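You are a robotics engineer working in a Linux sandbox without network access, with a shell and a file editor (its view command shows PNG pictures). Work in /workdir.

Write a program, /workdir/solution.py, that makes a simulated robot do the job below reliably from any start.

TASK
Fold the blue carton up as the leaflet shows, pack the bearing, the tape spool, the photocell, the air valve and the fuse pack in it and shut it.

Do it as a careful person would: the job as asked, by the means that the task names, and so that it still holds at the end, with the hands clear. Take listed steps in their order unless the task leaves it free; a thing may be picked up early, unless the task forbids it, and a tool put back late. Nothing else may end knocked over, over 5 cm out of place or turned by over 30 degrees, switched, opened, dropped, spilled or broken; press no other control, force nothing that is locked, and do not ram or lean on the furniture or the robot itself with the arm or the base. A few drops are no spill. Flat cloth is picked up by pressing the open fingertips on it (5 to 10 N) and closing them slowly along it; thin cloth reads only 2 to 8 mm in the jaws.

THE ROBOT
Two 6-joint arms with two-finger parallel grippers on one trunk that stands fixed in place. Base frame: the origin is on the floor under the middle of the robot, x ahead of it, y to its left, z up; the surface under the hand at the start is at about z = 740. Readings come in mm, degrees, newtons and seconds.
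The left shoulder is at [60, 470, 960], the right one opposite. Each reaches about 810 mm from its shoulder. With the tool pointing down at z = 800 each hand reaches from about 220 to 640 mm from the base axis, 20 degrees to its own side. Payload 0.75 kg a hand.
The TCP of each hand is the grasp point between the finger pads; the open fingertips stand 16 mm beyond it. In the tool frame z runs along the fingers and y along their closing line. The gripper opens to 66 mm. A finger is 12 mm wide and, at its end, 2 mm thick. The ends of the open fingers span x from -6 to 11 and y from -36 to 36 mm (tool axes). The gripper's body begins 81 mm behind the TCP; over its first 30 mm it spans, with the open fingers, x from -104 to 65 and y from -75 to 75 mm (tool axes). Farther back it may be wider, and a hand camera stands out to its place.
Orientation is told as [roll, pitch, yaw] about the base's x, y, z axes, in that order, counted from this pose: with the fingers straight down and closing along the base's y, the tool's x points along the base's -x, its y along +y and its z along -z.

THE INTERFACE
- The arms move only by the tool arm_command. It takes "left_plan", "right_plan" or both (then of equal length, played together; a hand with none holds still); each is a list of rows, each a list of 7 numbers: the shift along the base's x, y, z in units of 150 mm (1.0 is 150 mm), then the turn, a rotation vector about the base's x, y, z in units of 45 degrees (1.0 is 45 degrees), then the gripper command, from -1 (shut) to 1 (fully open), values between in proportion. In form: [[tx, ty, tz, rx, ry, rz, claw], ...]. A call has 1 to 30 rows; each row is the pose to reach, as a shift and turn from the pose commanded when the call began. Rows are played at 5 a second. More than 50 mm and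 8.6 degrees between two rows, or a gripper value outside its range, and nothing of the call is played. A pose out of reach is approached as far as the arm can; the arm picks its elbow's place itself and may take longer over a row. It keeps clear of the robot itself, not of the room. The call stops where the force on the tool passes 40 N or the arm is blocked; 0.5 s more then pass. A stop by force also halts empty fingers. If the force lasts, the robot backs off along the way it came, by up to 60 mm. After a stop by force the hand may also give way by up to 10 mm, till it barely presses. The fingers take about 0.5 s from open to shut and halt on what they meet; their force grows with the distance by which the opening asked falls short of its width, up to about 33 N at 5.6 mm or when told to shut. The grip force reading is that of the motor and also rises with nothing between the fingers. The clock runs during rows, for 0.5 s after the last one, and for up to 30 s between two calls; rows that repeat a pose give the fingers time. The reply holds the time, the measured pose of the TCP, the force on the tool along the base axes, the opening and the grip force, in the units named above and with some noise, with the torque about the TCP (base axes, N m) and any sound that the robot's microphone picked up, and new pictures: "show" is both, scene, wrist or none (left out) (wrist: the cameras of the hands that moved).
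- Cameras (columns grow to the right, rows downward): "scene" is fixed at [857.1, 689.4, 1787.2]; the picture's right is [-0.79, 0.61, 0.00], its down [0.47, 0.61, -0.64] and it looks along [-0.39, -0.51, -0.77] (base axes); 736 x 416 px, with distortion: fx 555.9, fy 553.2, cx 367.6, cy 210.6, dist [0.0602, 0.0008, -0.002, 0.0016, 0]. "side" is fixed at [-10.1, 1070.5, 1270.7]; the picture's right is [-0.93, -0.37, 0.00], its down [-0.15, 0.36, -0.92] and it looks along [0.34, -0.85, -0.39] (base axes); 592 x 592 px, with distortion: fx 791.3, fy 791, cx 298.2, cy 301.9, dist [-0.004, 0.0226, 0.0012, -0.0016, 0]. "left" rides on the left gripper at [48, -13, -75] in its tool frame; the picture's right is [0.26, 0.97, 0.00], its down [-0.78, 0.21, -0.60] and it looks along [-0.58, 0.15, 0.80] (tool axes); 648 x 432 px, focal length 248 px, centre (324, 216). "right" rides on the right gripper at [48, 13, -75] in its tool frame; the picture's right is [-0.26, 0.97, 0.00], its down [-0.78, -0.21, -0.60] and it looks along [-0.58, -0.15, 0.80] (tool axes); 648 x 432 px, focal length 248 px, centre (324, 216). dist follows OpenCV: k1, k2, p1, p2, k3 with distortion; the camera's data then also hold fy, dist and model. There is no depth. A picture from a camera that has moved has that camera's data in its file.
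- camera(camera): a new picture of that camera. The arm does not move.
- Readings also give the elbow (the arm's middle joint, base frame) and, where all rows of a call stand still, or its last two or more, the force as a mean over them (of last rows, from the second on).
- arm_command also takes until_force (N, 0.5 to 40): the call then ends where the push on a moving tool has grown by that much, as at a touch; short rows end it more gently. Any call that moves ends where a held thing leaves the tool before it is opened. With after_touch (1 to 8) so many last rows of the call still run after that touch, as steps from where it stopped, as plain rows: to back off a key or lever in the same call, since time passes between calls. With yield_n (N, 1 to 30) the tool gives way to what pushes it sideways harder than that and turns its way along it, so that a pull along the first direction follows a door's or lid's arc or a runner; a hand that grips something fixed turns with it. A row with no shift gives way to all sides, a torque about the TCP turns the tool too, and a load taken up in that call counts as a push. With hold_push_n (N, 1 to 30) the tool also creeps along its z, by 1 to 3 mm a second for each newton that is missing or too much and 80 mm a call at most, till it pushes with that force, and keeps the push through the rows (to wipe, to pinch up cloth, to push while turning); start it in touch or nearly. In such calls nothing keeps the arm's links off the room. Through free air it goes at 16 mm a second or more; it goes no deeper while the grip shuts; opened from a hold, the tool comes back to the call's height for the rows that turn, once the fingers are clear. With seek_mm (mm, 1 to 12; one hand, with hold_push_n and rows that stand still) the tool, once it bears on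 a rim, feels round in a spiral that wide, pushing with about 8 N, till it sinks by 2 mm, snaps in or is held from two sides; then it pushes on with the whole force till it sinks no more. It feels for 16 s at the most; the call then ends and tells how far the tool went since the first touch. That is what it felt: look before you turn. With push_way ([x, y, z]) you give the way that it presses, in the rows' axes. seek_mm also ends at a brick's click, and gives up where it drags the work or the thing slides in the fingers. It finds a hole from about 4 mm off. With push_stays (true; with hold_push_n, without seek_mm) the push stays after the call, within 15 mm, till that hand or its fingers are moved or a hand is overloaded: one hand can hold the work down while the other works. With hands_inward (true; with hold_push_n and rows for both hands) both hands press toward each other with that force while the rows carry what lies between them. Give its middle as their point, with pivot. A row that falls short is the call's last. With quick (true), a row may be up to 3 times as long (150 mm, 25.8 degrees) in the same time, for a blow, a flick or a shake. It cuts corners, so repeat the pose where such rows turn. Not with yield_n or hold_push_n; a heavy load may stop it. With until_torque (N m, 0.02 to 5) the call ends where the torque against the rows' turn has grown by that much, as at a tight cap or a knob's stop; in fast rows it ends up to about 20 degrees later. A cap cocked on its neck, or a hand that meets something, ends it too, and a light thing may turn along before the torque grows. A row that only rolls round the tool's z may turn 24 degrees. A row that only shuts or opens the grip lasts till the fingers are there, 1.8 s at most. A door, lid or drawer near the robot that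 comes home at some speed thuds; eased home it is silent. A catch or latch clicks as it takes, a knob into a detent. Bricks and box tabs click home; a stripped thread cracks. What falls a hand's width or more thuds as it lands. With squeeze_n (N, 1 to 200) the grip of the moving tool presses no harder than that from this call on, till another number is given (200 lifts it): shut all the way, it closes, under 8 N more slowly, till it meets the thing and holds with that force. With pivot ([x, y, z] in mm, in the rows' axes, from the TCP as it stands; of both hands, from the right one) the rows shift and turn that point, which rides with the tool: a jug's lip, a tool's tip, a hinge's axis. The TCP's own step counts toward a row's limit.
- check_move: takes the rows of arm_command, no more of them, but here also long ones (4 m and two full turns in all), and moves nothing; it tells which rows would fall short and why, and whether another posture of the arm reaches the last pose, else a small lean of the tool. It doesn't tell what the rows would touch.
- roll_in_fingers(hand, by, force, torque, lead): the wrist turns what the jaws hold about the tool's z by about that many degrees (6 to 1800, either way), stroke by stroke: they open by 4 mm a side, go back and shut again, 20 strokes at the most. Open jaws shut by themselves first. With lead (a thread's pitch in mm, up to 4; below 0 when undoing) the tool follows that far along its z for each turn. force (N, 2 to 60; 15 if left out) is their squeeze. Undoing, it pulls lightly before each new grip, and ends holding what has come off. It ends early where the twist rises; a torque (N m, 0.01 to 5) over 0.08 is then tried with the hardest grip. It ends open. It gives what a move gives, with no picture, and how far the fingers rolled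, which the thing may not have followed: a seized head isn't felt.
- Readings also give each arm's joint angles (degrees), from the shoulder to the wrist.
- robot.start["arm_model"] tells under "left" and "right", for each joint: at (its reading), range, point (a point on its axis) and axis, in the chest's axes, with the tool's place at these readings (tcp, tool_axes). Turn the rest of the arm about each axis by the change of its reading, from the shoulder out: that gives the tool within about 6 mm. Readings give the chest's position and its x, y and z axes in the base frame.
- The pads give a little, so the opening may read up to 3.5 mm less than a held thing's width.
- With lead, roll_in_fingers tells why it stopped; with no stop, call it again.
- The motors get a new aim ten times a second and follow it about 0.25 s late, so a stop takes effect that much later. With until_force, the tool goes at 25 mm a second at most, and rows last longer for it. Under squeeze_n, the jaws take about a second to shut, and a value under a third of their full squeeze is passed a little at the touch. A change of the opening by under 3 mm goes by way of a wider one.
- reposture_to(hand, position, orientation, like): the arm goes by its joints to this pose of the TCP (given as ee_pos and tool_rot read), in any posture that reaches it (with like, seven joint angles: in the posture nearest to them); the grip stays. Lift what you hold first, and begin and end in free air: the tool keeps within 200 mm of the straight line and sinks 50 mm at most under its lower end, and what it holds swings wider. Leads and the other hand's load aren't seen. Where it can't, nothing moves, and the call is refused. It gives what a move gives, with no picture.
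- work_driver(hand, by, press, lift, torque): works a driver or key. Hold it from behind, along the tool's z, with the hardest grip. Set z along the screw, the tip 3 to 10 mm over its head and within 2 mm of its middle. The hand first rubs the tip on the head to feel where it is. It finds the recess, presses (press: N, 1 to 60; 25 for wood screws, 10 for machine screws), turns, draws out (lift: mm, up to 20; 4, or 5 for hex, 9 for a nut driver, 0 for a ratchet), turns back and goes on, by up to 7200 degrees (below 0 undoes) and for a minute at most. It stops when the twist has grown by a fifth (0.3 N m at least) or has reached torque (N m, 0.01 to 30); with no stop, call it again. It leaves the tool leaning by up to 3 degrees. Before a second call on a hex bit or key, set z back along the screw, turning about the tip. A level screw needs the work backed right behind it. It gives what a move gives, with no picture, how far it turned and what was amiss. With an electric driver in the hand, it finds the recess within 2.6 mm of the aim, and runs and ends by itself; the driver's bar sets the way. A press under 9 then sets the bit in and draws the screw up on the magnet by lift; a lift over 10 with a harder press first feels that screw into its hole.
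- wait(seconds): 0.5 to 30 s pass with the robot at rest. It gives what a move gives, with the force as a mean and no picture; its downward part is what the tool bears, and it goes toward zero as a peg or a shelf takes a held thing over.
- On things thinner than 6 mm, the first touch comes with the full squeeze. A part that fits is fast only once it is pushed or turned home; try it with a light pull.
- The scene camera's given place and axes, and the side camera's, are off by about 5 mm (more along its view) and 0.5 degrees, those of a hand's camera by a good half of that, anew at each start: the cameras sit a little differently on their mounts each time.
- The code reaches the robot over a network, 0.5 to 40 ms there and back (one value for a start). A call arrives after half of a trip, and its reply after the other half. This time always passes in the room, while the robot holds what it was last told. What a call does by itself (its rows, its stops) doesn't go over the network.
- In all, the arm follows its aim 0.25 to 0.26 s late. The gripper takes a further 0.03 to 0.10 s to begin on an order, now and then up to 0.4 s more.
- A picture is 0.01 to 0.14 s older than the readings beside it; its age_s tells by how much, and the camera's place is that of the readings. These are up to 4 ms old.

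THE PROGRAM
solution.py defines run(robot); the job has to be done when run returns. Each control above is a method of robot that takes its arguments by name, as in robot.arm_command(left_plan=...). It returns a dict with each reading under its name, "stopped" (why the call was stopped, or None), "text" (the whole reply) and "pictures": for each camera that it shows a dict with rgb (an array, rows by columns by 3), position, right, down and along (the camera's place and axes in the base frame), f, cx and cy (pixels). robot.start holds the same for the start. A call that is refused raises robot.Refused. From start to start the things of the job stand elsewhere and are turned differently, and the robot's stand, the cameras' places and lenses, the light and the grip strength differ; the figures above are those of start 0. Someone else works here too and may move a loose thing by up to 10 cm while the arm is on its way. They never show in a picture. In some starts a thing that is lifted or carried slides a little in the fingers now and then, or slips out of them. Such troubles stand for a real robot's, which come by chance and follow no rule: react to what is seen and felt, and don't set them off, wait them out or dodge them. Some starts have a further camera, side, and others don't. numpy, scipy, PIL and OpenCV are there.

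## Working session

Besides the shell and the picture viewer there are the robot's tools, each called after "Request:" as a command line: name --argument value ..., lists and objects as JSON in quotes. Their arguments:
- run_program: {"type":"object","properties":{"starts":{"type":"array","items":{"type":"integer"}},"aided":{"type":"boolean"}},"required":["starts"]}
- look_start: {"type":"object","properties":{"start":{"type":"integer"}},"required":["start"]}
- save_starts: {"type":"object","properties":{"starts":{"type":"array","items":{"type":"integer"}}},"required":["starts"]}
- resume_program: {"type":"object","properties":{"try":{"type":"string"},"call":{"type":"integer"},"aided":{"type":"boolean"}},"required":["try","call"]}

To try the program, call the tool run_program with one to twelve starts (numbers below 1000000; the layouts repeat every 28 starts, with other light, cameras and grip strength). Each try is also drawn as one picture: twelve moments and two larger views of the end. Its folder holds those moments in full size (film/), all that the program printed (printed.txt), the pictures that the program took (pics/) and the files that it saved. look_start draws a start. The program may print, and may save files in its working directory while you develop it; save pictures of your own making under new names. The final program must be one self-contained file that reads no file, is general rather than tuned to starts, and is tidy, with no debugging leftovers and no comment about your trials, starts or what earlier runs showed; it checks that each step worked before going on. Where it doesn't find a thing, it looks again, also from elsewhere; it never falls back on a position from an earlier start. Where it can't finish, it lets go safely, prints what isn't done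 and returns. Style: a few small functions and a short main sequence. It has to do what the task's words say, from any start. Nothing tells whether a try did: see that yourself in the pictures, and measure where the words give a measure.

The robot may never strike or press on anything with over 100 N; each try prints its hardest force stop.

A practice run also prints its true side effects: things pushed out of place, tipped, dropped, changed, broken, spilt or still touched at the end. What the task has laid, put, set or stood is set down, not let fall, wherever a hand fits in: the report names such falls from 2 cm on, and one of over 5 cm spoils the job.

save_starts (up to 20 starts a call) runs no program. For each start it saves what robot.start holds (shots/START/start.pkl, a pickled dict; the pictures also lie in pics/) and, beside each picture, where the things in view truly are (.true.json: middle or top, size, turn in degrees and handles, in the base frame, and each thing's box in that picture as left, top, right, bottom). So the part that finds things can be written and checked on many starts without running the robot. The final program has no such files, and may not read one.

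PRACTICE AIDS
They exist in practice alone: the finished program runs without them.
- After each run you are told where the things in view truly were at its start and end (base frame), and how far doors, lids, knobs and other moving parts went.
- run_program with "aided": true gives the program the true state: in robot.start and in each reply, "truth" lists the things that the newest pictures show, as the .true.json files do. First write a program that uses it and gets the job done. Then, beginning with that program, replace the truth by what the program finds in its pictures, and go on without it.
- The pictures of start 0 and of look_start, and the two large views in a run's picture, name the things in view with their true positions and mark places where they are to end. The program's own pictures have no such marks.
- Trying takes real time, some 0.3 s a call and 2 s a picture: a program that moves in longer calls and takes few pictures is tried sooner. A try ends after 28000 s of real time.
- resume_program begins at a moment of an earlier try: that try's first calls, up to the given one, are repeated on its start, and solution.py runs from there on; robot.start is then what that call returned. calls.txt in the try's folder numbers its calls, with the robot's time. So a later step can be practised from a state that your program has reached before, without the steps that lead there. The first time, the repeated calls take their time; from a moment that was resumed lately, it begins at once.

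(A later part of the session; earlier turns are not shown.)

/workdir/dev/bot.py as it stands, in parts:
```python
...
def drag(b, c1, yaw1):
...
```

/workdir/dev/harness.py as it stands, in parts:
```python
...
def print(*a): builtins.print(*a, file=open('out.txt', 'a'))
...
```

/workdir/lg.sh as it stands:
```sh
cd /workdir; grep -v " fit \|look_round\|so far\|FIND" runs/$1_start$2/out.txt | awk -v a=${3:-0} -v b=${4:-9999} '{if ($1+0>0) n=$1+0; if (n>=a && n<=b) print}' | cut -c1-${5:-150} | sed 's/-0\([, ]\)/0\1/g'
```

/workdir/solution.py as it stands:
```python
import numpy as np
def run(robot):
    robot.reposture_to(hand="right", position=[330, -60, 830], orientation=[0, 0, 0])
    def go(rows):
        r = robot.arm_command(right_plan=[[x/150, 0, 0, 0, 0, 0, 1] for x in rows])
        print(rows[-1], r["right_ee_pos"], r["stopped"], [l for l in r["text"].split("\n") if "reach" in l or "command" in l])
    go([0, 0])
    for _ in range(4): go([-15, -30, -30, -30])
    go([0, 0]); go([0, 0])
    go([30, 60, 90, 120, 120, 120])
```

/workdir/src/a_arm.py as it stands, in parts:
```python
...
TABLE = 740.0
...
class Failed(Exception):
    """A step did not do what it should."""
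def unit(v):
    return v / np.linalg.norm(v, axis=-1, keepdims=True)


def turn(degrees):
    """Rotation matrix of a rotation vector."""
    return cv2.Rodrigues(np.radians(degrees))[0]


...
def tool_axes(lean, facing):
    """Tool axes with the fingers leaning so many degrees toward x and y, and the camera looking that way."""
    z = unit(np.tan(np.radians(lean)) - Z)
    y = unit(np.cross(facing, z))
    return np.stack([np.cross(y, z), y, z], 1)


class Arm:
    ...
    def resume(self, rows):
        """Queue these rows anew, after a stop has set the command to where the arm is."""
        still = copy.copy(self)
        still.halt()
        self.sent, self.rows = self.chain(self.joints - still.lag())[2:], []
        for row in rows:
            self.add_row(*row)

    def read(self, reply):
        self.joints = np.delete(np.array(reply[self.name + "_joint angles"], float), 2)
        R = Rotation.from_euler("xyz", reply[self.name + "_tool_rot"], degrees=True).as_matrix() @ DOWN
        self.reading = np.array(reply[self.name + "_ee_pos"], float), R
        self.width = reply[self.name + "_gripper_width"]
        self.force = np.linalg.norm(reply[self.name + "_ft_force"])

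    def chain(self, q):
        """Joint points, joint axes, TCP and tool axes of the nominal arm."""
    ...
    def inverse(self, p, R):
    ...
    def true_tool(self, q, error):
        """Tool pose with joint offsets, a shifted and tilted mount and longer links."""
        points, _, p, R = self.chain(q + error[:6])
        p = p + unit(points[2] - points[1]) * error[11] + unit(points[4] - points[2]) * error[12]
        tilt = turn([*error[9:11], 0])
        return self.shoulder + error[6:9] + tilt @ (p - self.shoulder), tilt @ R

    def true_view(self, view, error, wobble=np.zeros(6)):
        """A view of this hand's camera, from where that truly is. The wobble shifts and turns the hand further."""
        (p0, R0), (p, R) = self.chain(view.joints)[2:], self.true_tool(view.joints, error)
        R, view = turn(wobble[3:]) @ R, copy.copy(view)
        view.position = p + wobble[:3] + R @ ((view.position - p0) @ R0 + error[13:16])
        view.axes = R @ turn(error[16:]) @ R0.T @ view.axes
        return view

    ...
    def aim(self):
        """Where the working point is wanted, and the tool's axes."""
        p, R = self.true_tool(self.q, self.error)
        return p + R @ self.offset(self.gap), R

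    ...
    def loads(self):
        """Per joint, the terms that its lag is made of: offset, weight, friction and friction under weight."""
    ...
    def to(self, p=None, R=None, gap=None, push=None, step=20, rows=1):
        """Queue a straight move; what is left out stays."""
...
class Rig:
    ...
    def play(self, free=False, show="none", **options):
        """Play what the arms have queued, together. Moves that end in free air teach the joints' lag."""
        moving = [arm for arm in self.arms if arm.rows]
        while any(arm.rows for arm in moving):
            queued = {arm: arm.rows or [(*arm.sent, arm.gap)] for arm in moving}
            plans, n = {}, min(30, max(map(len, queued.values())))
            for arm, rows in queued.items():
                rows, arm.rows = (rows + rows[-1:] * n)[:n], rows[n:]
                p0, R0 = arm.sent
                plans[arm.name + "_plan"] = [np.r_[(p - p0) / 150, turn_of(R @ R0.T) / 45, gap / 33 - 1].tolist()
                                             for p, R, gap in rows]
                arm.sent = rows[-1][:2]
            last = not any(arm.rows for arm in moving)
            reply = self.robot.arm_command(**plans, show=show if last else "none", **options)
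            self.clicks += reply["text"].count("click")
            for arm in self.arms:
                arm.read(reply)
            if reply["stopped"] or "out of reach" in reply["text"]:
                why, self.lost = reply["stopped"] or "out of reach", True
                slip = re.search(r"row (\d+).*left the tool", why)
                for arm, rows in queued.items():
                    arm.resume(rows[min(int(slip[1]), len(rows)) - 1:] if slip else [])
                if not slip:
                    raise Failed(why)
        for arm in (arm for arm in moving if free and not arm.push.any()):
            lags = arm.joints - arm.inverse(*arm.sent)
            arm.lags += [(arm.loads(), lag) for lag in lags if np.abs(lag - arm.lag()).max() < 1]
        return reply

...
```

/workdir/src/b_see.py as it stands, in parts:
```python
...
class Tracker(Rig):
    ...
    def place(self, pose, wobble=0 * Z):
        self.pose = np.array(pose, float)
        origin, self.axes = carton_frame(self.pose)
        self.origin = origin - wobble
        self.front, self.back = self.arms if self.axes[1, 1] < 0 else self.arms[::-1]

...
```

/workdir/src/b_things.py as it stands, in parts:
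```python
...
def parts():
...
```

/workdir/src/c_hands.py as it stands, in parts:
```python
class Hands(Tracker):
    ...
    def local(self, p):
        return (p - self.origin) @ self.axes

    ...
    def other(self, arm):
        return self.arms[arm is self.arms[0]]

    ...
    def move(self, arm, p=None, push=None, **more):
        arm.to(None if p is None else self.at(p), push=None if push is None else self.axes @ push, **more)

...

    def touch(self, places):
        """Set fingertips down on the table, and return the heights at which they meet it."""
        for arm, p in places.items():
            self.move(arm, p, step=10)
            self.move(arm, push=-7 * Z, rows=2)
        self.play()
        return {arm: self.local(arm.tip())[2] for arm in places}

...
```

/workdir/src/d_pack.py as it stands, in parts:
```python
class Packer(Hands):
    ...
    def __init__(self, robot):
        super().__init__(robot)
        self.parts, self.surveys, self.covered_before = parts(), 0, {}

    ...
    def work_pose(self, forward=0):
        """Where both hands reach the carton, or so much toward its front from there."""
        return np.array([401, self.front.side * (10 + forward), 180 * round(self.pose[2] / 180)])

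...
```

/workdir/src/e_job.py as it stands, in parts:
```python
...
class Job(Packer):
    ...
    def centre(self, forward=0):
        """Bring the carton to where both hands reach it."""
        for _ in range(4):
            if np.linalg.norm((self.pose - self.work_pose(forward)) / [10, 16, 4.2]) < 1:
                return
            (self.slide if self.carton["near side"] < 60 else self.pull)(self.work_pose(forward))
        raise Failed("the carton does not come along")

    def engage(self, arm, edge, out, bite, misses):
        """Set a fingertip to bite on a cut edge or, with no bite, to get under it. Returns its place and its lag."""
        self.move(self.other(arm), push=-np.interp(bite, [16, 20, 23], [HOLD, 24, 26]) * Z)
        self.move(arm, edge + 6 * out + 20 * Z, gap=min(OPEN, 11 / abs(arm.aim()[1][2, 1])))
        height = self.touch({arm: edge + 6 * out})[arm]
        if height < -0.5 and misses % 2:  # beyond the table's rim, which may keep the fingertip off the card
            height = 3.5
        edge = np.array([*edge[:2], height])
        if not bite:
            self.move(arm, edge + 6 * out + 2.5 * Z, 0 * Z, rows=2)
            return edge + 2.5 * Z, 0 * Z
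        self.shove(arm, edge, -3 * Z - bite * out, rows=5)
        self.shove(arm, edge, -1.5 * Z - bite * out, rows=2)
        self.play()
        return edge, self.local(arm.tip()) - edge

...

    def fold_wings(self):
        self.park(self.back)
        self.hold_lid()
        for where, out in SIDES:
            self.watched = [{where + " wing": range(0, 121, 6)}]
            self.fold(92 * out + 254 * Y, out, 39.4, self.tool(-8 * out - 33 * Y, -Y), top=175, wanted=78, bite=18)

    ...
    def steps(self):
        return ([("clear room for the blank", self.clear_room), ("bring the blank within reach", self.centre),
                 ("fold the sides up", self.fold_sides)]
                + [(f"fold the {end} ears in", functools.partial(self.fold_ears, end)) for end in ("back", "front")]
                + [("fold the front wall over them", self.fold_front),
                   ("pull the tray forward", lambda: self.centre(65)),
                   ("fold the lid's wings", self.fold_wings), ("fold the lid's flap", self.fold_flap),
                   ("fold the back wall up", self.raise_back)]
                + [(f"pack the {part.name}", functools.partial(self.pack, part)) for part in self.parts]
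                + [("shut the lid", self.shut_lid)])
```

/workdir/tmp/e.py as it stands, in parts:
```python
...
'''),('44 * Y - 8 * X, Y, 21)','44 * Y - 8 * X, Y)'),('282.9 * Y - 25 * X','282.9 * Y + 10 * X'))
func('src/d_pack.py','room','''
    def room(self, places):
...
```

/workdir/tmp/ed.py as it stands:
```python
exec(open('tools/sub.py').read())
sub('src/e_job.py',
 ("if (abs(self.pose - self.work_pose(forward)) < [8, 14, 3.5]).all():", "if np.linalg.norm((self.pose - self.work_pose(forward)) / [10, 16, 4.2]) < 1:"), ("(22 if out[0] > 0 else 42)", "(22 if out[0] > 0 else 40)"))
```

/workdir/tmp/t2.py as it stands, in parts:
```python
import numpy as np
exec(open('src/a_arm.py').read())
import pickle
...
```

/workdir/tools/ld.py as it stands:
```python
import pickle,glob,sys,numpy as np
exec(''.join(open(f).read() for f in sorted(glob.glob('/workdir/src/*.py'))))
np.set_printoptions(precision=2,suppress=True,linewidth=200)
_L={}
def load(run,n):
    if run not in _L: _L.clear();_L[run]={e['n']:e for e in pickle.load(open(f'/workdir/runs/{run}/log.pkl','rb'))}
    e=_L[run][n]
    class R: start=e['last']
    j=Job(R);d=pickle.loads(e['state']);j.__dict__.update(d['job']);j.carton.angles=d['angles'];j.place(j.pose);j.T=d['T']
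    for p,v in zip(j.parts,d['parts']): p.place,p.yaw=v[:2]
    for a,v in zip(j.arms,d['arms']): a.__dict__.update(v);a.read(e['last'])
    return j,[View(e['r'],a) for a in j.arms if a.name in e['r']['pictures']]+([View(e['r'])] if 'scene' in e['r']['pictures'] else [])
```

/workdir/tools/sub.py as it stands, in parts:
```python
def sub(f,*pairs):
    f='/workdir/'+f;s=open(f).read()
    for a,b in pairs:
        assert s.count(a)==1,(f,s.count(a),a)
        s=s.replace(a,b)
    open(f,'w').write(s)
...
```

```bash
cd /workdir && sed -i 's/position=\[330, -60, 830\]/position=[240, -60, 830]/' solution.py && python3 - <<'EOF'
exec(open('/workdir/tools/ld.py').read())
for run,n in (('105_start180',44),('105_start180',39),('089_start107',34),('078_start48',17)):
    try:
        j,_=load(run,n)
        for a in j.arms: print(run,n,a.name,a.joints,a.reading[0],'sent',a.sent[0],a.sent[1][:,2],a.error[:6])
    except Exception as e: print(e)
EOF
```

```text
105_start180 44 left [ 43.1  61.5  56.9  47.5  49.8 -78.1] [435.8 -35.9 755.6] sent [423.59 -22.26 717.72] [-0.18 -0.58 -0.8 ] [-0.13  0.23 -0.54  2.64 -2.74  3.34]
105_start180 44 right [ 63.9  33.2 107.9   8.1  16.6 -39.3] [263.5 -36.4 760.5] sent [265.1  -36.4  755.24] [ 0.13  0.36 -0.92] [-1.39 -0.01 -0.12  2.78  0.48 -0.05]
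105_start180 39 left [ 43.1  61.5  57.1  47.5  49.7 -78.2] [436.  -35.4 755.5] sent [424.62 -23.55 720.74] [-0.18 -0.58 -0.79] [-0.13  0.23 -0.55  2.64 -2.74  3.34]
105_start180 39 right [ 63.8  33.3 107.5   6.8  16.8 -38.2] [266. -36. 761.] sent [266.73 -36.55 755.32] [ 0.14  0.36 -0.92] [-1.38 -0.02 -0.12  2.78  0.48 -0.04]
089_start107 34 left [68.6 44.7 79.3 -6.9 61.8 -2.1] [255.4  28.3 765.7] sent [254.86  30.7  748.4 ] [ 0.06  0.14 -0.99] [-1.91 -0.   -0.64  6.57  1.45  1.88]
089_start107 34 right [ 25.   29.8 112.6   0.1  59.8  -7.3] [ 339.2 -339.4  768. ] sent [ 339.04 -340.5   756.39] [-0.34 -0.16 -0.93] [ 0.22  0.26  0.15 -1.   -0.78  5.25]
078_start48 17 left [ 65.8  35.3 103.5   1.7  16.6 -29. ] [264.1  10.6 763.4] sent [264.21  11.33 759.25] [ 0.16 -0.38 -0.91] [-0.72 -0.13  0.02  1.16  1.85  2.78]
078_start48 17 right [ 42.1  50.2  81.   59.4  42.2 -88.2] [399.   -8.3 760.2] sent [395.27 -13.75 744.75] [-0.15  0.63 -0.76] [-0.04  0.19 -0.14  0.88 -0.01 -3.92]
```

Request:
run_program --starts '[3]' --aided true

```text
start 3: the program ran to its end; ended at 10 s after 9 calls; force stops 0; side effects: none; picture: runs/107_start3/film.png
truly, at the start (base frame, mm): blue carton middle [396.0, 20.0, 741.0], turned 173.0 degrees; bearing middle [374.0, 360.0, 749.0], turned -137.0 degrees; blue carton inside top [396.0, 19.0, 743.0], turned 173.0 degrees; tape spool middle [529.0, 282.0, 749.0], turned 66.0 degrees; photocell middle [266.0, 235.0, 749.0], turned -103.0 degrees; air valve middle [468.0, -368.0, 750.0], turned -5.0 degrees; fuse pack middle [299.0, -407.0, 749.0], turned -82.0 degrees; blue carton right front ear middle [291.0, 142.0, 741.0], turned to -0.0 degrees (shut 90.0, open 0.0); blue carton front wall middle [410.0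, 125.0, 741.0], turned to -0.0 degrees (shut 90.0, open 0.0); blue carton wall top middle [414.0, 152.0, 741.0], turned to -0.0 degrees (shut 90.0, open 0.0); blue carton inner wall middle [417.0, 179.0, 741.0], turned to 0.0 degrees (shut 90.0, open 0.0); blue carton right side middle [277.0, 36.0, 741.0], turned to 0.0 degrees (shut 90.0, open 0.0); blue carton right lid wing middle [260.0, -173.0, 741.0], turned to 0.0 degrees (shut 90.0, open 0.0); blue carton lid middle [370.0, -184.0, 741.0], turned to 0.0 degrees (shut 90.0, open 0.0); blue carton back wall middle [383.0, -85.0, 741.0], turned to -0.0 degrees (shut 90.0, open 0.0); blue carton right back ear middle [263.0, -68.0, 741.0], turned to 0.0 degrees (shut 90.0, open 0.0)
truly, at the end (base frame, mm): blue carton middle [396.0, 20.0, 741.0], turned 173.0 degrees; bearing middle [374.0, 360.0, 749.0], turned -137.0 degrees; blue carton inside top [396.0, 19.0, 743.0], turned 173.0 degrees; tape spool middle [529.0, 282.0, 749.0], turned 66.0 degrees; photocell middle [266.0, 235.0, 749.0], turned -103.0 degrees; air valve middle [468.0, -368.0, 750.0], turned -5.0 degrees; fuse pack middle [299.0, -407.0, 749.0], turned -82.0 degrees; blue carton right back ear middle [263.0, -68.0, 741.0], turned to 0.0 degrees (shut 90.0, open 0.0); blue carton back wall middle [383.0, -85.0, 741.0], turned to -0.0 degrees (shut 90.0, open 0.0); blue carton right side middle [277.0, 36.0, 741.0], turned to 0.0 degrees (shut 90.0, open 0.0); blue carton right lid wing middle [260.0, -173.0, 741.0], turned to 0.0 degrees (shut 90.0, open 0.0); blue carton lid middle [370.0, -184.0, 741.0], turned to 0.0 degrees (shut 90.0, open 0.0); blue carton right front ear middle [291.0, 142.0, 741.0], turned to -0.0 degrees (shut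 90.0, open 0.0); blue carton left back ear middle [502.0, -100.0, 741.0], turned to 0.0 degrees (shut 90.0, open 0.0); blue carton front wall middle [410.0, 125.0, 741.0], turned to -0.0 degrees (shut 90.0, open 0.0); blue carton left side middle [516.0, 5.0, 741.0], turned to 0.0 degrees (shut 90.0, open 0.0)
truly, parts that move: blue carton right front ear turns from 90 (shut) to 0 (open) degrees: -0 at the start, -0 to -0 on the way, -0 at the end; blue carton front wall turns from 90 (shut) to 0 (open) degrees: -0 at the start, -0 to -0 on the way, -0 at the end; blue carton wall top turns from 90 (shut) to 0 (open) degrees: -0 at the start, -0 to -0 on the way, -0 at the end; blue carton inner wall turns from 90 (shut) to 0 (open) degrees: 0 at the start, 0 to 0 on the way, 0 at the end; blue carton right side turns from 90 (shut) to 0 (open) degrees: 0 at the start, 0 to 0 on the way, 0 at the end; blue carton right lid wing turns from 90 (shut) to 0 (open) degrees: 0 at the start, 0 to 0 on the way, 0 at the end; blue carton lid turns from 90 (shut) to 0 (open) degrees: 0 at the start, 0 to 0 on the way, 0 at the end; blue carton back wall turns from 90 (shut) to 0 (open) degrees: -0 at the start, -0 to -0 on the way, -0 at the end
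0 [239.9, -61.0, 828.0] None []
-30 [209.0, -64.7, 816.1] None []
-30 [196.3, -65.1, 817.4] None ["right hand out of reach, approached as far as the arm can: row 2 (row 2: the arm would meet the robot's body; short by 11.0 mm and 0.0 degrees)"]
-30 [196.3, -65.2, 817.5] None ["right hand out of reach, approached as far as the arm can: row 1 (row 1: the arm would meet the robot's body; short by 15.0 mm and 0.0 degrees)"]
-30 [196.3, -65.3, 817.5] None ["right hand out of reach, approached as far as the arm can: row 1 (row 1: the arm would meet the robot's body; short by 15.0 mm and 0.0 degrees)"]
0 [196.3, -65.4, 817.6] None []
0 [196.3, -65.4, 817.7] None []
120 [309.4, -64.1, 824.5] None []
```

```bash
cd /workdir && cat runs/107*/printed.txt
```

```text
0 [239.9, -61.0, 828.0] None []
-30 [209.0, -64.7, 816.1] None []
-30 [196.3, -65.1, 817.4] None ["right hand out of reach, approached as far as the arm can: row 2 (row 2: the arm would meet the robot's body; short by 11.0 mm and 0.0 degrees)"]
-30 [196.3, -65.2, 817.5] None ["right hand out of reach, approached as far as the arm can: row 1 (row 1: the arm would meet the robot's body; short by 15.0 mm and 0.0 degrees)"]
-30 [196.3, -65.3, 817.5] None ["right hand out of reach, approached as far as the arm can: row 1 (row 1: the arm would meet the robot's body; short by 15.0 mm and 0.0 degrees)"]
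0 [196.3, -65.4, 817.6] None []
0 [196.3, -65.4, 817.7] None []
120 [309.4, -64.1, 824.5] None []
```

```bash
cd /workdir && cat > tools/body.py <<'EOF'
exec(open('/workdir/tools/ld.py').read())
for d in sorted(glob.glob('runs/*/log.pkl')):
    run=d.split('/')[-2]
    if run[:3] not in sys.argv[1:]: continue
    M={}
    for e in pickle.load(open(d,'rb'))[1:]:
        s=pickle.loads(e['state'])
        for a in s['arms']:
            rows=e['kw'].get(a['name']+'_plan')
            if not rows: continue
            rows=np.array(rows);p1,R1=a['sent'];p0=p1-150*rows[-1,:3];R0=turn(45*rows[-1,3:6]).T@R1
            for r in rows:
                p,R=p0+150*r[:3],turn(45*r[3:6])@R0
                for sg in (1,-1):
                    c=p+R@[0,75*sg,-105];k=(a['name'][0],e['tag'])
                    if abs(c[1])<250 and c[2]<900 and c[0]<M.get(k,(999,))[0]:
                        A=Arm.__new__(Arm);A.__dict__.update(a)
                        M[k]=(round(c[0]),round(c[2]),round(s['job']['pose'][0]),round((A.true_tool(A.joints,A.error)[0]-A.chain(A.joints)[2])[0]))
    print(run[-3:],*(f'{k[0]} {k[1]} {v}' for k,v in sorted(M.items(),key=lambda kv:kv[1])[:4]),sep='  ')
EOF
python3 tools/body.py 097 103 104 105
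```

```text
156  r fold (188, 878, 402, 4)  r touch (191, 843, 402, 4)  r latch_wall (194, 888, 402, 5)  r hold (198, 832, 402, 5)
157  r fold (187, 870, 403, 9)  r latch_wall (188, 900, 406, 5)  r touch (190, 843, 403, 7)  r hold (200, 832, 406, 4)
158  r latch_wall (182, 900, 402, 8)  r fold (183, 875, 405, 8)  r touch (186, 841, 405, 7)  r fold_ear (192, 885, 402, 6)
159  r fold (195, 883, 403, -1)  r touch (197, 890, 403, -1)  r fold_ear (198, 883, 402, 0)  r latch_wall (206, 889, 402, -3)
160  l latch_wall (183, 900, 402, 8)  l fold (189, 876, 403, 1)  l touch (193, 841, 403, 2)  l hold (195, 830, 402, 8)
161  r fold (193, 887, 405, 0)  r touch (197, 853, 405, 2)  r sweep (208, 856, 405, -1)  l pull (231, 887, 394, 0)
164  r fold (178, 876, 401, 11)  r touch (179, 843, 401, 10)  r latch_wall (183, 887, 397, 10)  r hold (186, 831, 397, 9)
165  r fold (180, 881, 400, 7)  r touch (182, 844, 400, 7)  r latch_wall (185, 891, 402, 14)  r hold (188, 833, 402, 13)
166  l fold (182, 883, 397, 0)  l touch (184, 848, 397, 0)  l latch_wall (196, 892, 400, 0)  l engage (197, 851, 397, 0)
167  r fold (185, 877, 400, 5)  r latch_wall (186, 897, 402, 2)  r touch (190, 843, 400, 4)  r pull (190, 900, 406, 1)
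168  r touch (197, 852, 401, -1)  r fold (198, 897, 401, -2)  l fold_ear (202, 884, 402, 2)  r latch_wall (203, 893, 403, -3)
169  r fold (193, 880, 399, -3)  r touch (194, 847, 399, -3)  r sweep (197, 860, 400, -4)  r latch_wall (202, 887, 401, -4)
170  r fold (190, 878, 403, 2)  r touch (193, 843, 403, 1)  r engage (205, 846, 404, 2)  r press_wall (205, 887, 411, 3)
171  r fold (192, 878, 402, 3)  r touch (195, 845, 402, 2)  l fold_ear (203, 894, 407, 3)  r press_wall (203, 898, 411, -5)
172  r fold (188, 875, 404, 4)  r touch (192, 900, 404, 2)  r let_go (197, 893, 409, -3)  r press_wall (199, 899, 409, -3)
173  r fold (188, 883, 403, 0)  r touch (191, 889, 403, 1)  r engage (204, 850, 403, 0)  r fold_ear (204, 891, 407, 0)
174  r fold (191, 879, 401, -4)  r touch (195, 844, 401, -3)  r fold_ear (203, 880, 404, -5)  r engage (206, 847, 401, -3)
175  r fold (183, 879, 402, 5)  r touch (186, 844, 402, 5)  r engage (200, 847, 404, 6)  r press_wall (200, 889, 412, 9)
177  r fold (188, 879, 406, 5)  r touch (192, 846, 406, 4)  r let_go (192, 899, 410, 5)  r fold_ear (200, 861, 403, 4)
178  r fold (190, 879, 403, -1)  r touch (193, 887, 403, 0)  r press_wall (199, 887, 408, 8)  r hold (204, 831, 408, 7)
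180  r let_go (174, 889, 398, 10)  r fold (175, 876, 398, 9)  r touch (177, 840, 398, 9)  r press_wall (181, 897, 405, 12)
181  r fold (198, 881, 408, 2)  r touch (203, 847, 408, 2)  r press_wall (207, 889, 409, 0)  r fold_ear (207, 893, 410, 3)
190  r fold (192, 873, 403, 4)  r touch (194, 887, 403, 4)  l fold_ear (202, 861, 405, 7)  r fold_ear (202, 890, 405, 4)
191  r touch (194, 846, 401, -1)  r fold (194, 874, 401, -1)  l fold_ear (196, 853, 405, 8)  l right_sides (203, 875, 406, 13)
```

```bash
cd /workdir && python3 - <<'EOF'
exec(open('tools/sub.py').read())
sub('src/a_arm.py',
('''    def true_view(self, view''','''    def misreading(self, p):
        """How far the tool truly is from where it is read, when it reaches inward to this place."""
        return self.true_tool(self.inverse(p, tool_axes(-22 * self.side * Y, X))[0], self.error)[0] - p

    def true_view(self, view'''),
('''                for arm, rows in queued.items():
                    arm.resume(rows[min(int(slip[1]), len(rows)) - 1:] if slip else [])
''','''                for arm, rows in queued.items():
                    if reply["stopped"] or f"{arm.name} hand out of reach" in reply["text"]:
                        arm.resume(rows[min(int(slip[1]), len(rows)) - 1:] if slip else [])
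'''))
sub('src/d_pack.py',('''        """Where both hands reach the carton, or so much toward its front from there."""
        return np.array([401, self''','''        """Where both hands reach the carton, clear of the robot's stand, or so much toward its front from there."""
        x = 399 + np.clip(self.back.misreading(270 * X + TABLE * Z)[0], 0, 15)
        return np.array([x, self'''))
sub('src/c_hands.py',('''    def touch(self, places):''','''    def drag(self, arm, shift):
        """Draw the card along a little with the hand that presses it down."""
        push = arm.push
        self.move(arm, push=-7 * Z, rows=2)
        self.move(arm, self.local(arm.aim()[0]) + shift, 4 * unit(shift) - 7 * Z, rows=4)
        arm.to(rows=2)
        arm.to(push=push, rows=3)
        self.play()

    def touch(self, places):'''))
sub('src/e_job.py',('''        if height < -0.5 and misses % 2:  # beyond the table's rim, which may keep the fingertip off the card
            height = 3.5
''','''        if height < -0.5 and misses == 1:  # the table's rim keeps the fingertip off the card: draw that out to it
            self.drag(self.other(arm), 6 * out)
            edge = edge + 6 * out
'''))
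EOF
cat > dev/s7.py <<'EOF'
TRIES = 2
def main(j): go(j, 7, 7)
EOF
sh mk.sh all; sed -i 's/x = 399 + np.clip/x = 420 + np.clip/' solution.py; sh mockall.sh | cut -c1-200;  S=23 sh mk.sh s7 105_start191 134
```

```text
ok 224 calls 588 s
  fold_wings.fold.sweep.engage.touch right limit (16, [41, 23, 136, 111, 21, -159])
  fold_wings.fold.sweep.engage right limit (16, [41, 23, 136, 110, 21, -158])
  fold_wings.fold.sweep right limit (18, [40, 23, 135, 109, 21, -157])
  pack.carry_in.put.lower right limit (19, [59, 63, 43, -22, 62, -111])
  pack.carry_in right limit (17, [59, 64, 43, -23, 62, -111])
ok 568:25 583:10 586:2 587:3 589:15 590:22 592:5 594:12,8
fold_sides.hold_base.hold left limit (16,[41,64,49,47,50,-72]):x26
fold_sides.fold.sweep.engage.touch left limit (16,[41,64,49,47,50,-72]):x26 (6,[30,67,41,43,61,-75]):20,26
fold_sides.fold.sweep.engage left limit (16,[41,64,49,47,50,-72]):x26 (8,[30,67,42,43,61,-75]):20,26
fold_sides.fold.sweep left limit (12,[30,65,45,44,60,-76]):20,26 (16,[41,64,49,47,50,-72]):x26
fold_sides.fold left limit (16,[41,64,49,47,50,-72]):x26 (8,[30,67,39,42,63,-72]):26 (8,[30,67,39,42,64,-72]):20
fold_sides.fold.sweep.engage.touch right limit (16,[41,64,49,47,50,-72]):20,26 (6,[30,67,41,43,61,-75]):x26
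fold_sides.fold.sweep.engage right limit (16,[41,64,49,47,50,-72]):20,26 (8,[30,67,42,43,61,-75]):x26
fold_sides.fold.sweep right limit (12,[30,65,45,44,60,-76]):x26 (16,[41,64,49,47,50,-72]):20,26
fold_sides.fold right limit (16,[41,64,49,47,50,-72]):20,26 (8,[30,67,39,42,63,-72]):1,10,23,24,25 (8,[30,67,39,42,64,-72]):x21
fold_wings.hold_lid.hold left limit (15,[53,65,50,40,30,-68]):x26
fold_wings.fold.sweep.engage.touch left limit (15,[53,65,50,40,30,-68]):x26
fold_wings.fold.sweep.engage left limit (15,[53,65,50,40,30,-68]):x26
fold_wings.fold.sweep left limit (15,[53,65,50,40,30,-68]):x26
fold_wings.fold left limit (15,[53,65,50,40,30,-68]):x26
fold_flap.hold_tray.hold left limit (15,[53,65,50,40,30,-68]):x26
fold_flap.hold_lid.hold left limit (15,[53,65,50,40,30,-68]):x26
fold_flap.sweep.engage.touch left limit (15,[53,65,50,40,30,-68]):x26
fold_flap.sweep left limit (15,[53,65,50,40,30,-68]):x26
fold_flap.hold_tray left limit (15,[53,65,50,40,30,-68]):x26
pack.carry_in.put.lower right limit (12,[58,66,39,-25,62,-111]):x23 (9,[58,67,36,-25,63,67]):16,23,25
pack.carry_in right limit (10,[58,66,39,-26,61,-111]):x23 (6,[58,67,36,-25,63,67]):16,23,25
clear_room.set_aside.pick.lower left limit (14,[23,65,43,-2,35,1]):23 (15,[36,65,41,0,47,0]):26 (16,[16,64,42,0,44,0]):4 (16,[33,64,41,0,51,0]):1 (19,[25,63,42,0,51,30]):13
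clear_room.set_aside.pick left limit (11,[23,66,43,-2,35,1]):23 (12,[36,65,40,0,46,0]):26 (14,[16,65,42,0,43,0]):4 (14,[33,65,40,0,50,0]):1 (17,[25,64,42,0,50,30]):13 (20,[16,63,43,0,58,0]):7
pack.carry_in.pick left limit (15,[21,64,39,0,75,45]):25 (19,[25,63,41,0,74,0]):12
pack.carry_in.put right limit (19,[58,63,35,-24,67,65]):16,23,25
fold_sides.hold_base.hold right limit (16,[41,64,49,47,50,-72]):20,26
fold_wings.hold_lid.hold right limit (15,[53,65,50,40,30,-68]):20,26
fold_wings.fold.sweep.engage.touch right limit (15,[53,65,50,40,30,-68]):20,26
fold_wings.fold.sweep.engage right limit (15,[53,65,50,40,30,-68]):20,26
fold_wings.fold.sweep right limit (15,[53,65,50,40,30,-68]):20,26
fold_wings.fold right limit (15,[53,65,50,40,30,-68]):20,26
fold_flap.hold_tray.hold right limit (15,[53,65,50,40,30,-68]):20,26
fold_flap.hold_lid.hold right limit (15,[53,65,50,40,30,-68]):20,26
fold_flap.sweep.engage.touch right limit (15,[53,65,50,40,30,-68]):20,26
fold_flap.sweep right limit (15,[53,65,50,40,30,-68]):20,26
fold_flap.hold_tray right limit (15,[53,65,50,40,30,-68]):20,26
pack.carry_in.put.lower left limit (14,[57,65,41,-25,53,-124]):20,26
pack.carry_in left limit (11,[57,66,41,-26,53,-123]):26 (12,[57,66,41,-26,53,-123]):20
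clear_room.set_aside.put left limit (18,[23,63,43,-2,36,1]):23 (19,[36,63,41,0,48,0]):26
centre.slide.touch right limit (19,[26,63,43,0,58,0]):23 (19,[46,63,43,0,58,0]):9
centre.slide right limit (18,[26,63,42,0,58,0]):23 (19,[46,63,42,0,58,0]):9
clear_room.set_aside.pick right limit (20,[22,63,42,0,56,-50]):24
pack.carry_in.pick.lower left limit (17,[21,64,39,0,76,45]):25
centre.slide.touch left limit (14,[66,65,40,0,55,0]):26
centre.slide left limit (2,[64,69,32,0,59,-1]):26
ok 161 calls 66 s
  fold_wings.fold.sweep.engage.touch right limit (12, [40, 23, 134, 110, 21, -162])
  fold_wings.fold.sweep.engage right limit (13, [40, 23, 134, 109, 21, -161])
  fold_wings.fold.sweep hands (0, (6, 6))
  fold_wings.fold hands (0, (6, 6))
```

Request:
resume_program --try "105_start191" --call 134 --aided true

```text
start 191: the program ran to its end; ended at 545 s after 42 calls; force stops 1, the hardest at 40 N; side effects: kit box lid is still touched; picture: runs/108_start191/film.png
truly, at the start (base frame, mm): blue carton middle [477.0, -56.0, 741.0], turned -175.0 degrees; bearing middle [450.0, 419.0, 749.0], turned 63.0 degrees; blue carton inside top [478.0, -57.0, 743.0], turned -175.0 degrees; tape spool middle [703.0, 198.0, 749.0], turned -156.0 degrees; photocell middle [653.0, 113.0, 749.0], turned 179.0 degrees; air valve middle [540.0, -524.0, 750.0], turned 96.0 degrees; fuse pack middle [384.0, -483.0, 749.0], turned 37.0 degrees; blue carton right lid wing middle [386.0, -274.0, 741.0], turned to 0.0 degrees (shut 90.0, open 0.0); blue carton right back ear middle [367.0, -171.0, 741.0], turned to 0.0 degrees (shut 90.0, open 0.0); blue carton lid middle [496.0, -261.0, 741.0], turned to 0.0 degrees (shut 90.0, open 0.0); blue carton back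 wall middle [487.0, -161.0, 741.0], turned to -0.0 degrees (shut 90.0, open 0.0); blue carton lid flap middle [505.0, -357.0, 741.0], turned to 0.0 degrees (shut 90.0, open 0.0); blue carton right side middle [357.0, -67.0, 741.0], turned to 0.0 degrees (shut 90.0, open 0.0); blue carton left lid wing middle [606.0, -254.0, 741.0], turned to 0.0 degrees (shut 90.0, open 0.0); blue carton left back ear middle [607.0, -150.0, 741.0], turned to 0.0 degrees (shut 90.0, open 0.0); blue carton left side middle [598.0, -45.0, 741.0], turned to 0.0 degrees (shut 90.0, open 0.0)
truly, at the end (base frame, mm): blue carton middle [407.0, 80.0, 742.0], turned 177.0 degrees; bearing middle [450.0, 419.0, 749.0], turned 63.0 degrees; blue carton inside top [407.0, 79.0, 743.0], turned 177.0 degrees; tape spool middle [494.0, 270.0, 749.0], turned 147.0 degrees; photocell middle [386.0, 285.0, 749.0], turned 124.0 degrees; air valve middle [540.0, -524.0, 750.0], turned 96.0 degrees; fuse pack middle [384.0, -483.0, 749.0], turned 37.0 degrees; blue carton lid middle [395.0, -126.0, 741.0], turned to 0.0 degrees (shut 90.0, open 0.0); blue carton left lid wing middle [486.0, -134.0, 760.0], turned to 89.8 degrees (shut 90.0, open 0.0); blue carton back wall middle [401.0, -25.0, 741.0], turned to -0.0 degrees (shut 90.0, open 0.0); blue carton right lid wing middle [302.0, -123.0, 760.0], turned to 89.0 degrees (shut 90.0, open 0.0); blue carton lid flap middle [389.0, -221.0, 742.0], turned to 0.4 degrees (shut 90.0, open 0.0); blue carton left back ear middle [472.0, -3.0, 766.0], turned to 87.8 degrees (shut 90.0, open 0.0); blue carton right back ear middle [334.0, 7.0, 765.0], turned to 92.0 degrees (shut 90.0, open 0.0); blue carton left side middle [503.0, 74.0, 766.0], turned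 to 89.8 degrees (shut 90.0, open 0.0); blue carton right side middle [311.0, 86.0, 766.0], turned to 91.4 degrees (shut 90.0, open 0.0)
truly, parts that move: blue carton right lid wing turns from 90 (shut) to 0 (open) degrees: 0 at the start, 0 to 172 on the way, 89 at the end; blue carton right back ear turns from 90 (shut) to 0 (open) degrees: 0 at the start, -75.8 to 172 on the way, 92 at the end; blue carton lid turns from 90 (shut) to 0 (open) degrees: 0 at the start, -0.5 to 0.1 on the way, 0 at the end; blue carton back wall turns from 90 (shut) to 0 (open) degrees: -0 at the start, -0.1 to 0.7 on the way, -0 at the end; blue carton lid flap turns from 90 (shut) to 0 (open) degrees: 0 at the start, 0 to 0.4 on the way, 0.4 at the end; blue carton right side turns from 90 (shut) to 0 (open) degrees: 0 at the start, 0 to 160.9 on the way, 91.4 at the end; blue carton left lid wing turns from 90 (shut) to 0 (open) degrees: 0 at the start, 0 to 172 on the way, 89.8 at the end; blue carton left back ear turns from 90 (shut) to 0 (open) degrees: 0 at the start, -54.1 to 170.6 on the way, 87.8 at the end
```

```bash
cd /workdir; sh lg.sh 108 191 135 160 150; tail -3 runs/108*/out.txt
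```

```text
135 hold r -1,330,130 e -1,0,0 F 4,3,0 w66/0 l 0,205,45 e 0,0,0 F 5,-5,2 w0/23
136 hold l -1,205,4 e -1,0,0 F 4,-9,21 w0/22
137 fold r 81,254,90 e 0,0,0 F -1,0,2 w66/0 [401, 75, 742, -180, 0]
138 fold r 137,253,72 e 0,-1,0 F -6,-4,-2 w66/0
138 FIT r ok (156, 152) pose 402,72,180 err 1,-3,0 wob 0,0,-1 nw 1/0
139 touch r 139,256,-2 e 1,2,-3 F 3,1,2 w66/0 l 0,203,4 e -1,0,0 F 6,-11,25 w0/23
140 engage r 135,257,-2 e 4,3,-1 F 27,11,11 w66/1 l 1,205,4 e 1,2,0 F -8,-4,24 w0/23
141 sweep r 95,271,26 e -26,15,0 F 0,1,-5 w66/0 l 2,205,4 e 2,3,0 F -10,0,21 w0/22 [397, 73, 741, -179, 0]
142 fold r 82,254,90 e 1,0,0 F 4,3,1 w66/0 l 3,205,4 e 2,3,0 F -1,1,18 w0/23 [396, 73, 742, -179, 0]
143 fold r 136,253,73 e -1,-1,1 F -5,-4,-4 w66/0
143 FIT r ok (152, 148) pose 398,70,181 err 2,-3,0 wob 0,0,0 nw 2/1
144 touch r 139,255,-2 e 1,1,-3 F 2,1,2 w66/0 l 1,202,4 e 2,3,0 F 0,-2,26 w0/23
145 drag l 11,201,4 e 6,2,0 F -6,10,15 w0/23
146 engage r 134,257,-3 e -3,3,-1 F 21,6,6 w66/0 l 10,200,4 e 5,1,0 F -14,5,16 w0/23
147 sweep r 117,264,21 e -7,8,-5 F 12,-1,-3 w66/1 l 10,200,4 e 5,0,0 F -11,0,18 w0/23 [380, 75, 742, -174, 0] rlw=36
148 fold r 81,254,90 e -1,0,0 F 5,3,1 w66/0 l 10,200,4 e 5,0,0 F 4,-4,11 w0/23 rlw=13
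149 fold r 137,253,73 e -1,-1,1 F -6,-4,-3 w66/0
149 FIT r ok (105, 110) pose 386,72,184 err 6,-3,-2 wob 1,0,-1 nw 12/13
150 touch r 137,254,1 e -1,0,0 F 4,6,12 w66/0 l 10,201,4 e 5,0,0 F 3,-4,11 w0/23
151 engage r 127,257,1 e -5,3,1 F 14,3,4 w66/1 l 11,202,4 e 6,0,0 F -10,4,10 w0/23
152 sweep r 57,254,7 e 0,0,2 F 7,2,12 w30/1 l 16,204,4 e 11,2,0 F -3,2,13 w0/23 [369, 73, 742, -171, 0] rlw=172
153 fold r 81,255,90 e 0,1,0 F 6,2,0 w66/0 l 16,204,4 e 11,2,0 F 0,0,12 w0/24 rlw=89
154 fold r 138,254,73 e 0,0,1 F -6,-3,-3 w66/0
154 FIT r ok (149, 145) pose 375,71,188 err 6,-2,-1 wob 1,0,0 nw 97/89
155 fold r -81,254,90 e 0,0,0 F 8,3,1 w66/0
156 fold r -137,255,72 e 0,1,0 F 11,2,1 w66/0
156 FIT r ok (181, 176) pose 371,69,189 err 2,-4,0 wob 0,0,0 fw 1/0
157 touch r -138,255,1 e 0,1,0 F 12,4,12 w65/0 l 19,202,4 e 11,1,0 F 3,-2,15 w0/23
158 engage r -131,256,2 e 1,2,0 F -17,1,-1 w66/1 l 17,201,4 e 8,0,0 F 11,-3,15 w0/23
159 sweep r -86,230,6 e 34,-25,-23 F -8,-4,-5 w66/0 l -8,192,4 e -16,-9,0 F 5,0,15 w0/23 [389, 85, 742, -175, 0]
160 fold r -81,254,90 e 0,0,0 F -11,-3,-3 w66/0 l -9,192,4 e -17,-8,0 F -4,0,12 w0/23 [390, 85, 742, -175, 0]
176 fit r ok (249, 244) pose 406,77,177 err -1,-3,-0 wob -0,0,0 fw 90/90
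DONE
clock 545.1
```

```bash
cd /workdir && cat > tmp/rim.py <<'EOF'
import glob,re,collections
D=collections.defaultdict(list)
for f in sorted(glob.glob('runs/*/out.txt')):
    run=f.split('/')[1]
    if int(run[:3])<78: continue
    st=int(run.split('start')[1]);L=open(f,errors='ignore').read().split('\n');o=[];pose=None;low=False
    for i,l in enumerate(L):
        m=re.search(r'FIT . ok .*pose (\d+),\S+ err (-?\d+).* (ns|nw) (-?\d+)/(\S+)',l)
        if m: pose=(m[3],int(m[1])-int(m[2]),m[5])
        m=re.match(r'\d+ touch .*?[lr] (1[3-5]\d),(\d+),(-?\d+) ',l)
        if m and pose and (45<int(m[2])<65 or 245<int(m[2])<265): o.append(f'{pose[0]}@{pose[1]}:a{pose[2]}:h{m[3]}');low|=int(m[3])<0
    if low: D[st%28].append((run,o))
for k in sorted(D):
    for r,o in D[k]: print(k,r,*o)
EOF
python3 tmp/rim.py | cut -c1-260
```

```text
0 103_start168 ns@397:a0:h-4 ns@400:a17:h-4 nw@398:a0:h-3 nw@396:a0:h-2 nw@395:a8:h-1 nw@393:a29:h-2
17 097_start157 ns@396:a0:h-4 ns@398:a14:h-4 nw@395:a0:h-1 nw@393:a12:h-2
22 105_start190 ns@397:a0:h-4 ns@400:a15:h-4 nw@394:a0:h-2 nw@392:a10:h-2
23 085_start79 nw@400:a0:h-2 nw@400:a1:h-2 nw@399:a2:h-2 nw@397:a1:h-2 nw@395:a1:h-2 nw@393:a1:h-2 nw@391:a2:h1 nw@389:a13:h1 nw@378:a31:h1
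23 093_start163 nw@400:a0:h-3 nw@397:a0:h-3 nw@393:a11:h-2
23 105_start191 ns@400:a0:h-4 ns@403:a17:h-5 nw@400:a0:h-2 nw@400:a0:h-3 nw@398:a1:h-2 nw@396:a1:h-2 nw@393:a0:h-2 nw@392:a0:h-1 nw@386:a0:h-1 nw@382:a9:h-1 nw@379:a9:h-1 nw@377:a31:h-2
23 108_start191 nw@401:a0:h-2 nw@396:a1:h-2 nw@380:a13:h1
```

```bash
cd /workdir && python3 - <<'EOF'
exec(open('tools/sub.py').read())
import re
s=open('src/c_hands.py').read();a=s.index('    def drag');b=s.index('    def touch');open('src/c_hands.py','w').write(s[:a]+s[b:])
sub('src/e_job.py',('''        if height < -0.5 and misses == 1:  # the table's rim keeps the fingertip off the card: draw that out to it
            self.drag(self.other(arm), 6 * out)
            edge = edge + 6 * out
''','''        if misses and height < -0.5 and out[0] > 0 and self.pose[0] < 413:
            self.nearest = self.pose[0] + 11
            raise Failed("the table's rim keeps the fingertip off the card")
'''),
('''    def fold_wings(self):
''','''    def fold_wings(self):
        self.centre(forward=65)
'''),
('''                   ("pull the tray forward", lambda: self.centre(65)),
''',''))
sub('src/d_pack.py',('''        x = 399 + np.clip(self.back.misreading(270 * X + TABLE * Z)[0], 0, 15)
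''','''        x = max(self.nearest, 399 + min(self.back.misreading(270 * X + TABLE * Z)[0], 15))
'''),
('self.parts, self.surveys, self.covered_before = parts(), 0, {}','self.parts, self.surveys, self.covered_before, self.nearest = parts(), 0, {}, 399'))
EOF
sh mk.sh all;  sh mockall.sh | grep -v limit
```

```text
ok 224 calls 588 s
  fold_wings.fold.sweep.engage.touch right limit (16, [41, 23, 136, 111, 21, -159])
  fold_wings.fold.sweep.engage right limit (16, [41, 23, 136, 110, 21, -158])
  fold_wings.fold.sweep right limit (18, [40, 23, 135, 109, 21, -157])
  pack.carry_in.put.lower right limit (19, [59, 63, 43, -22, 62, -111])
  pack.carry_in right limit (17, [59, 64, 43, -23, 62, -111])
ok 570:25 573:17 584:6 586:10 588:2,3 591:15 593:22 595:5
```

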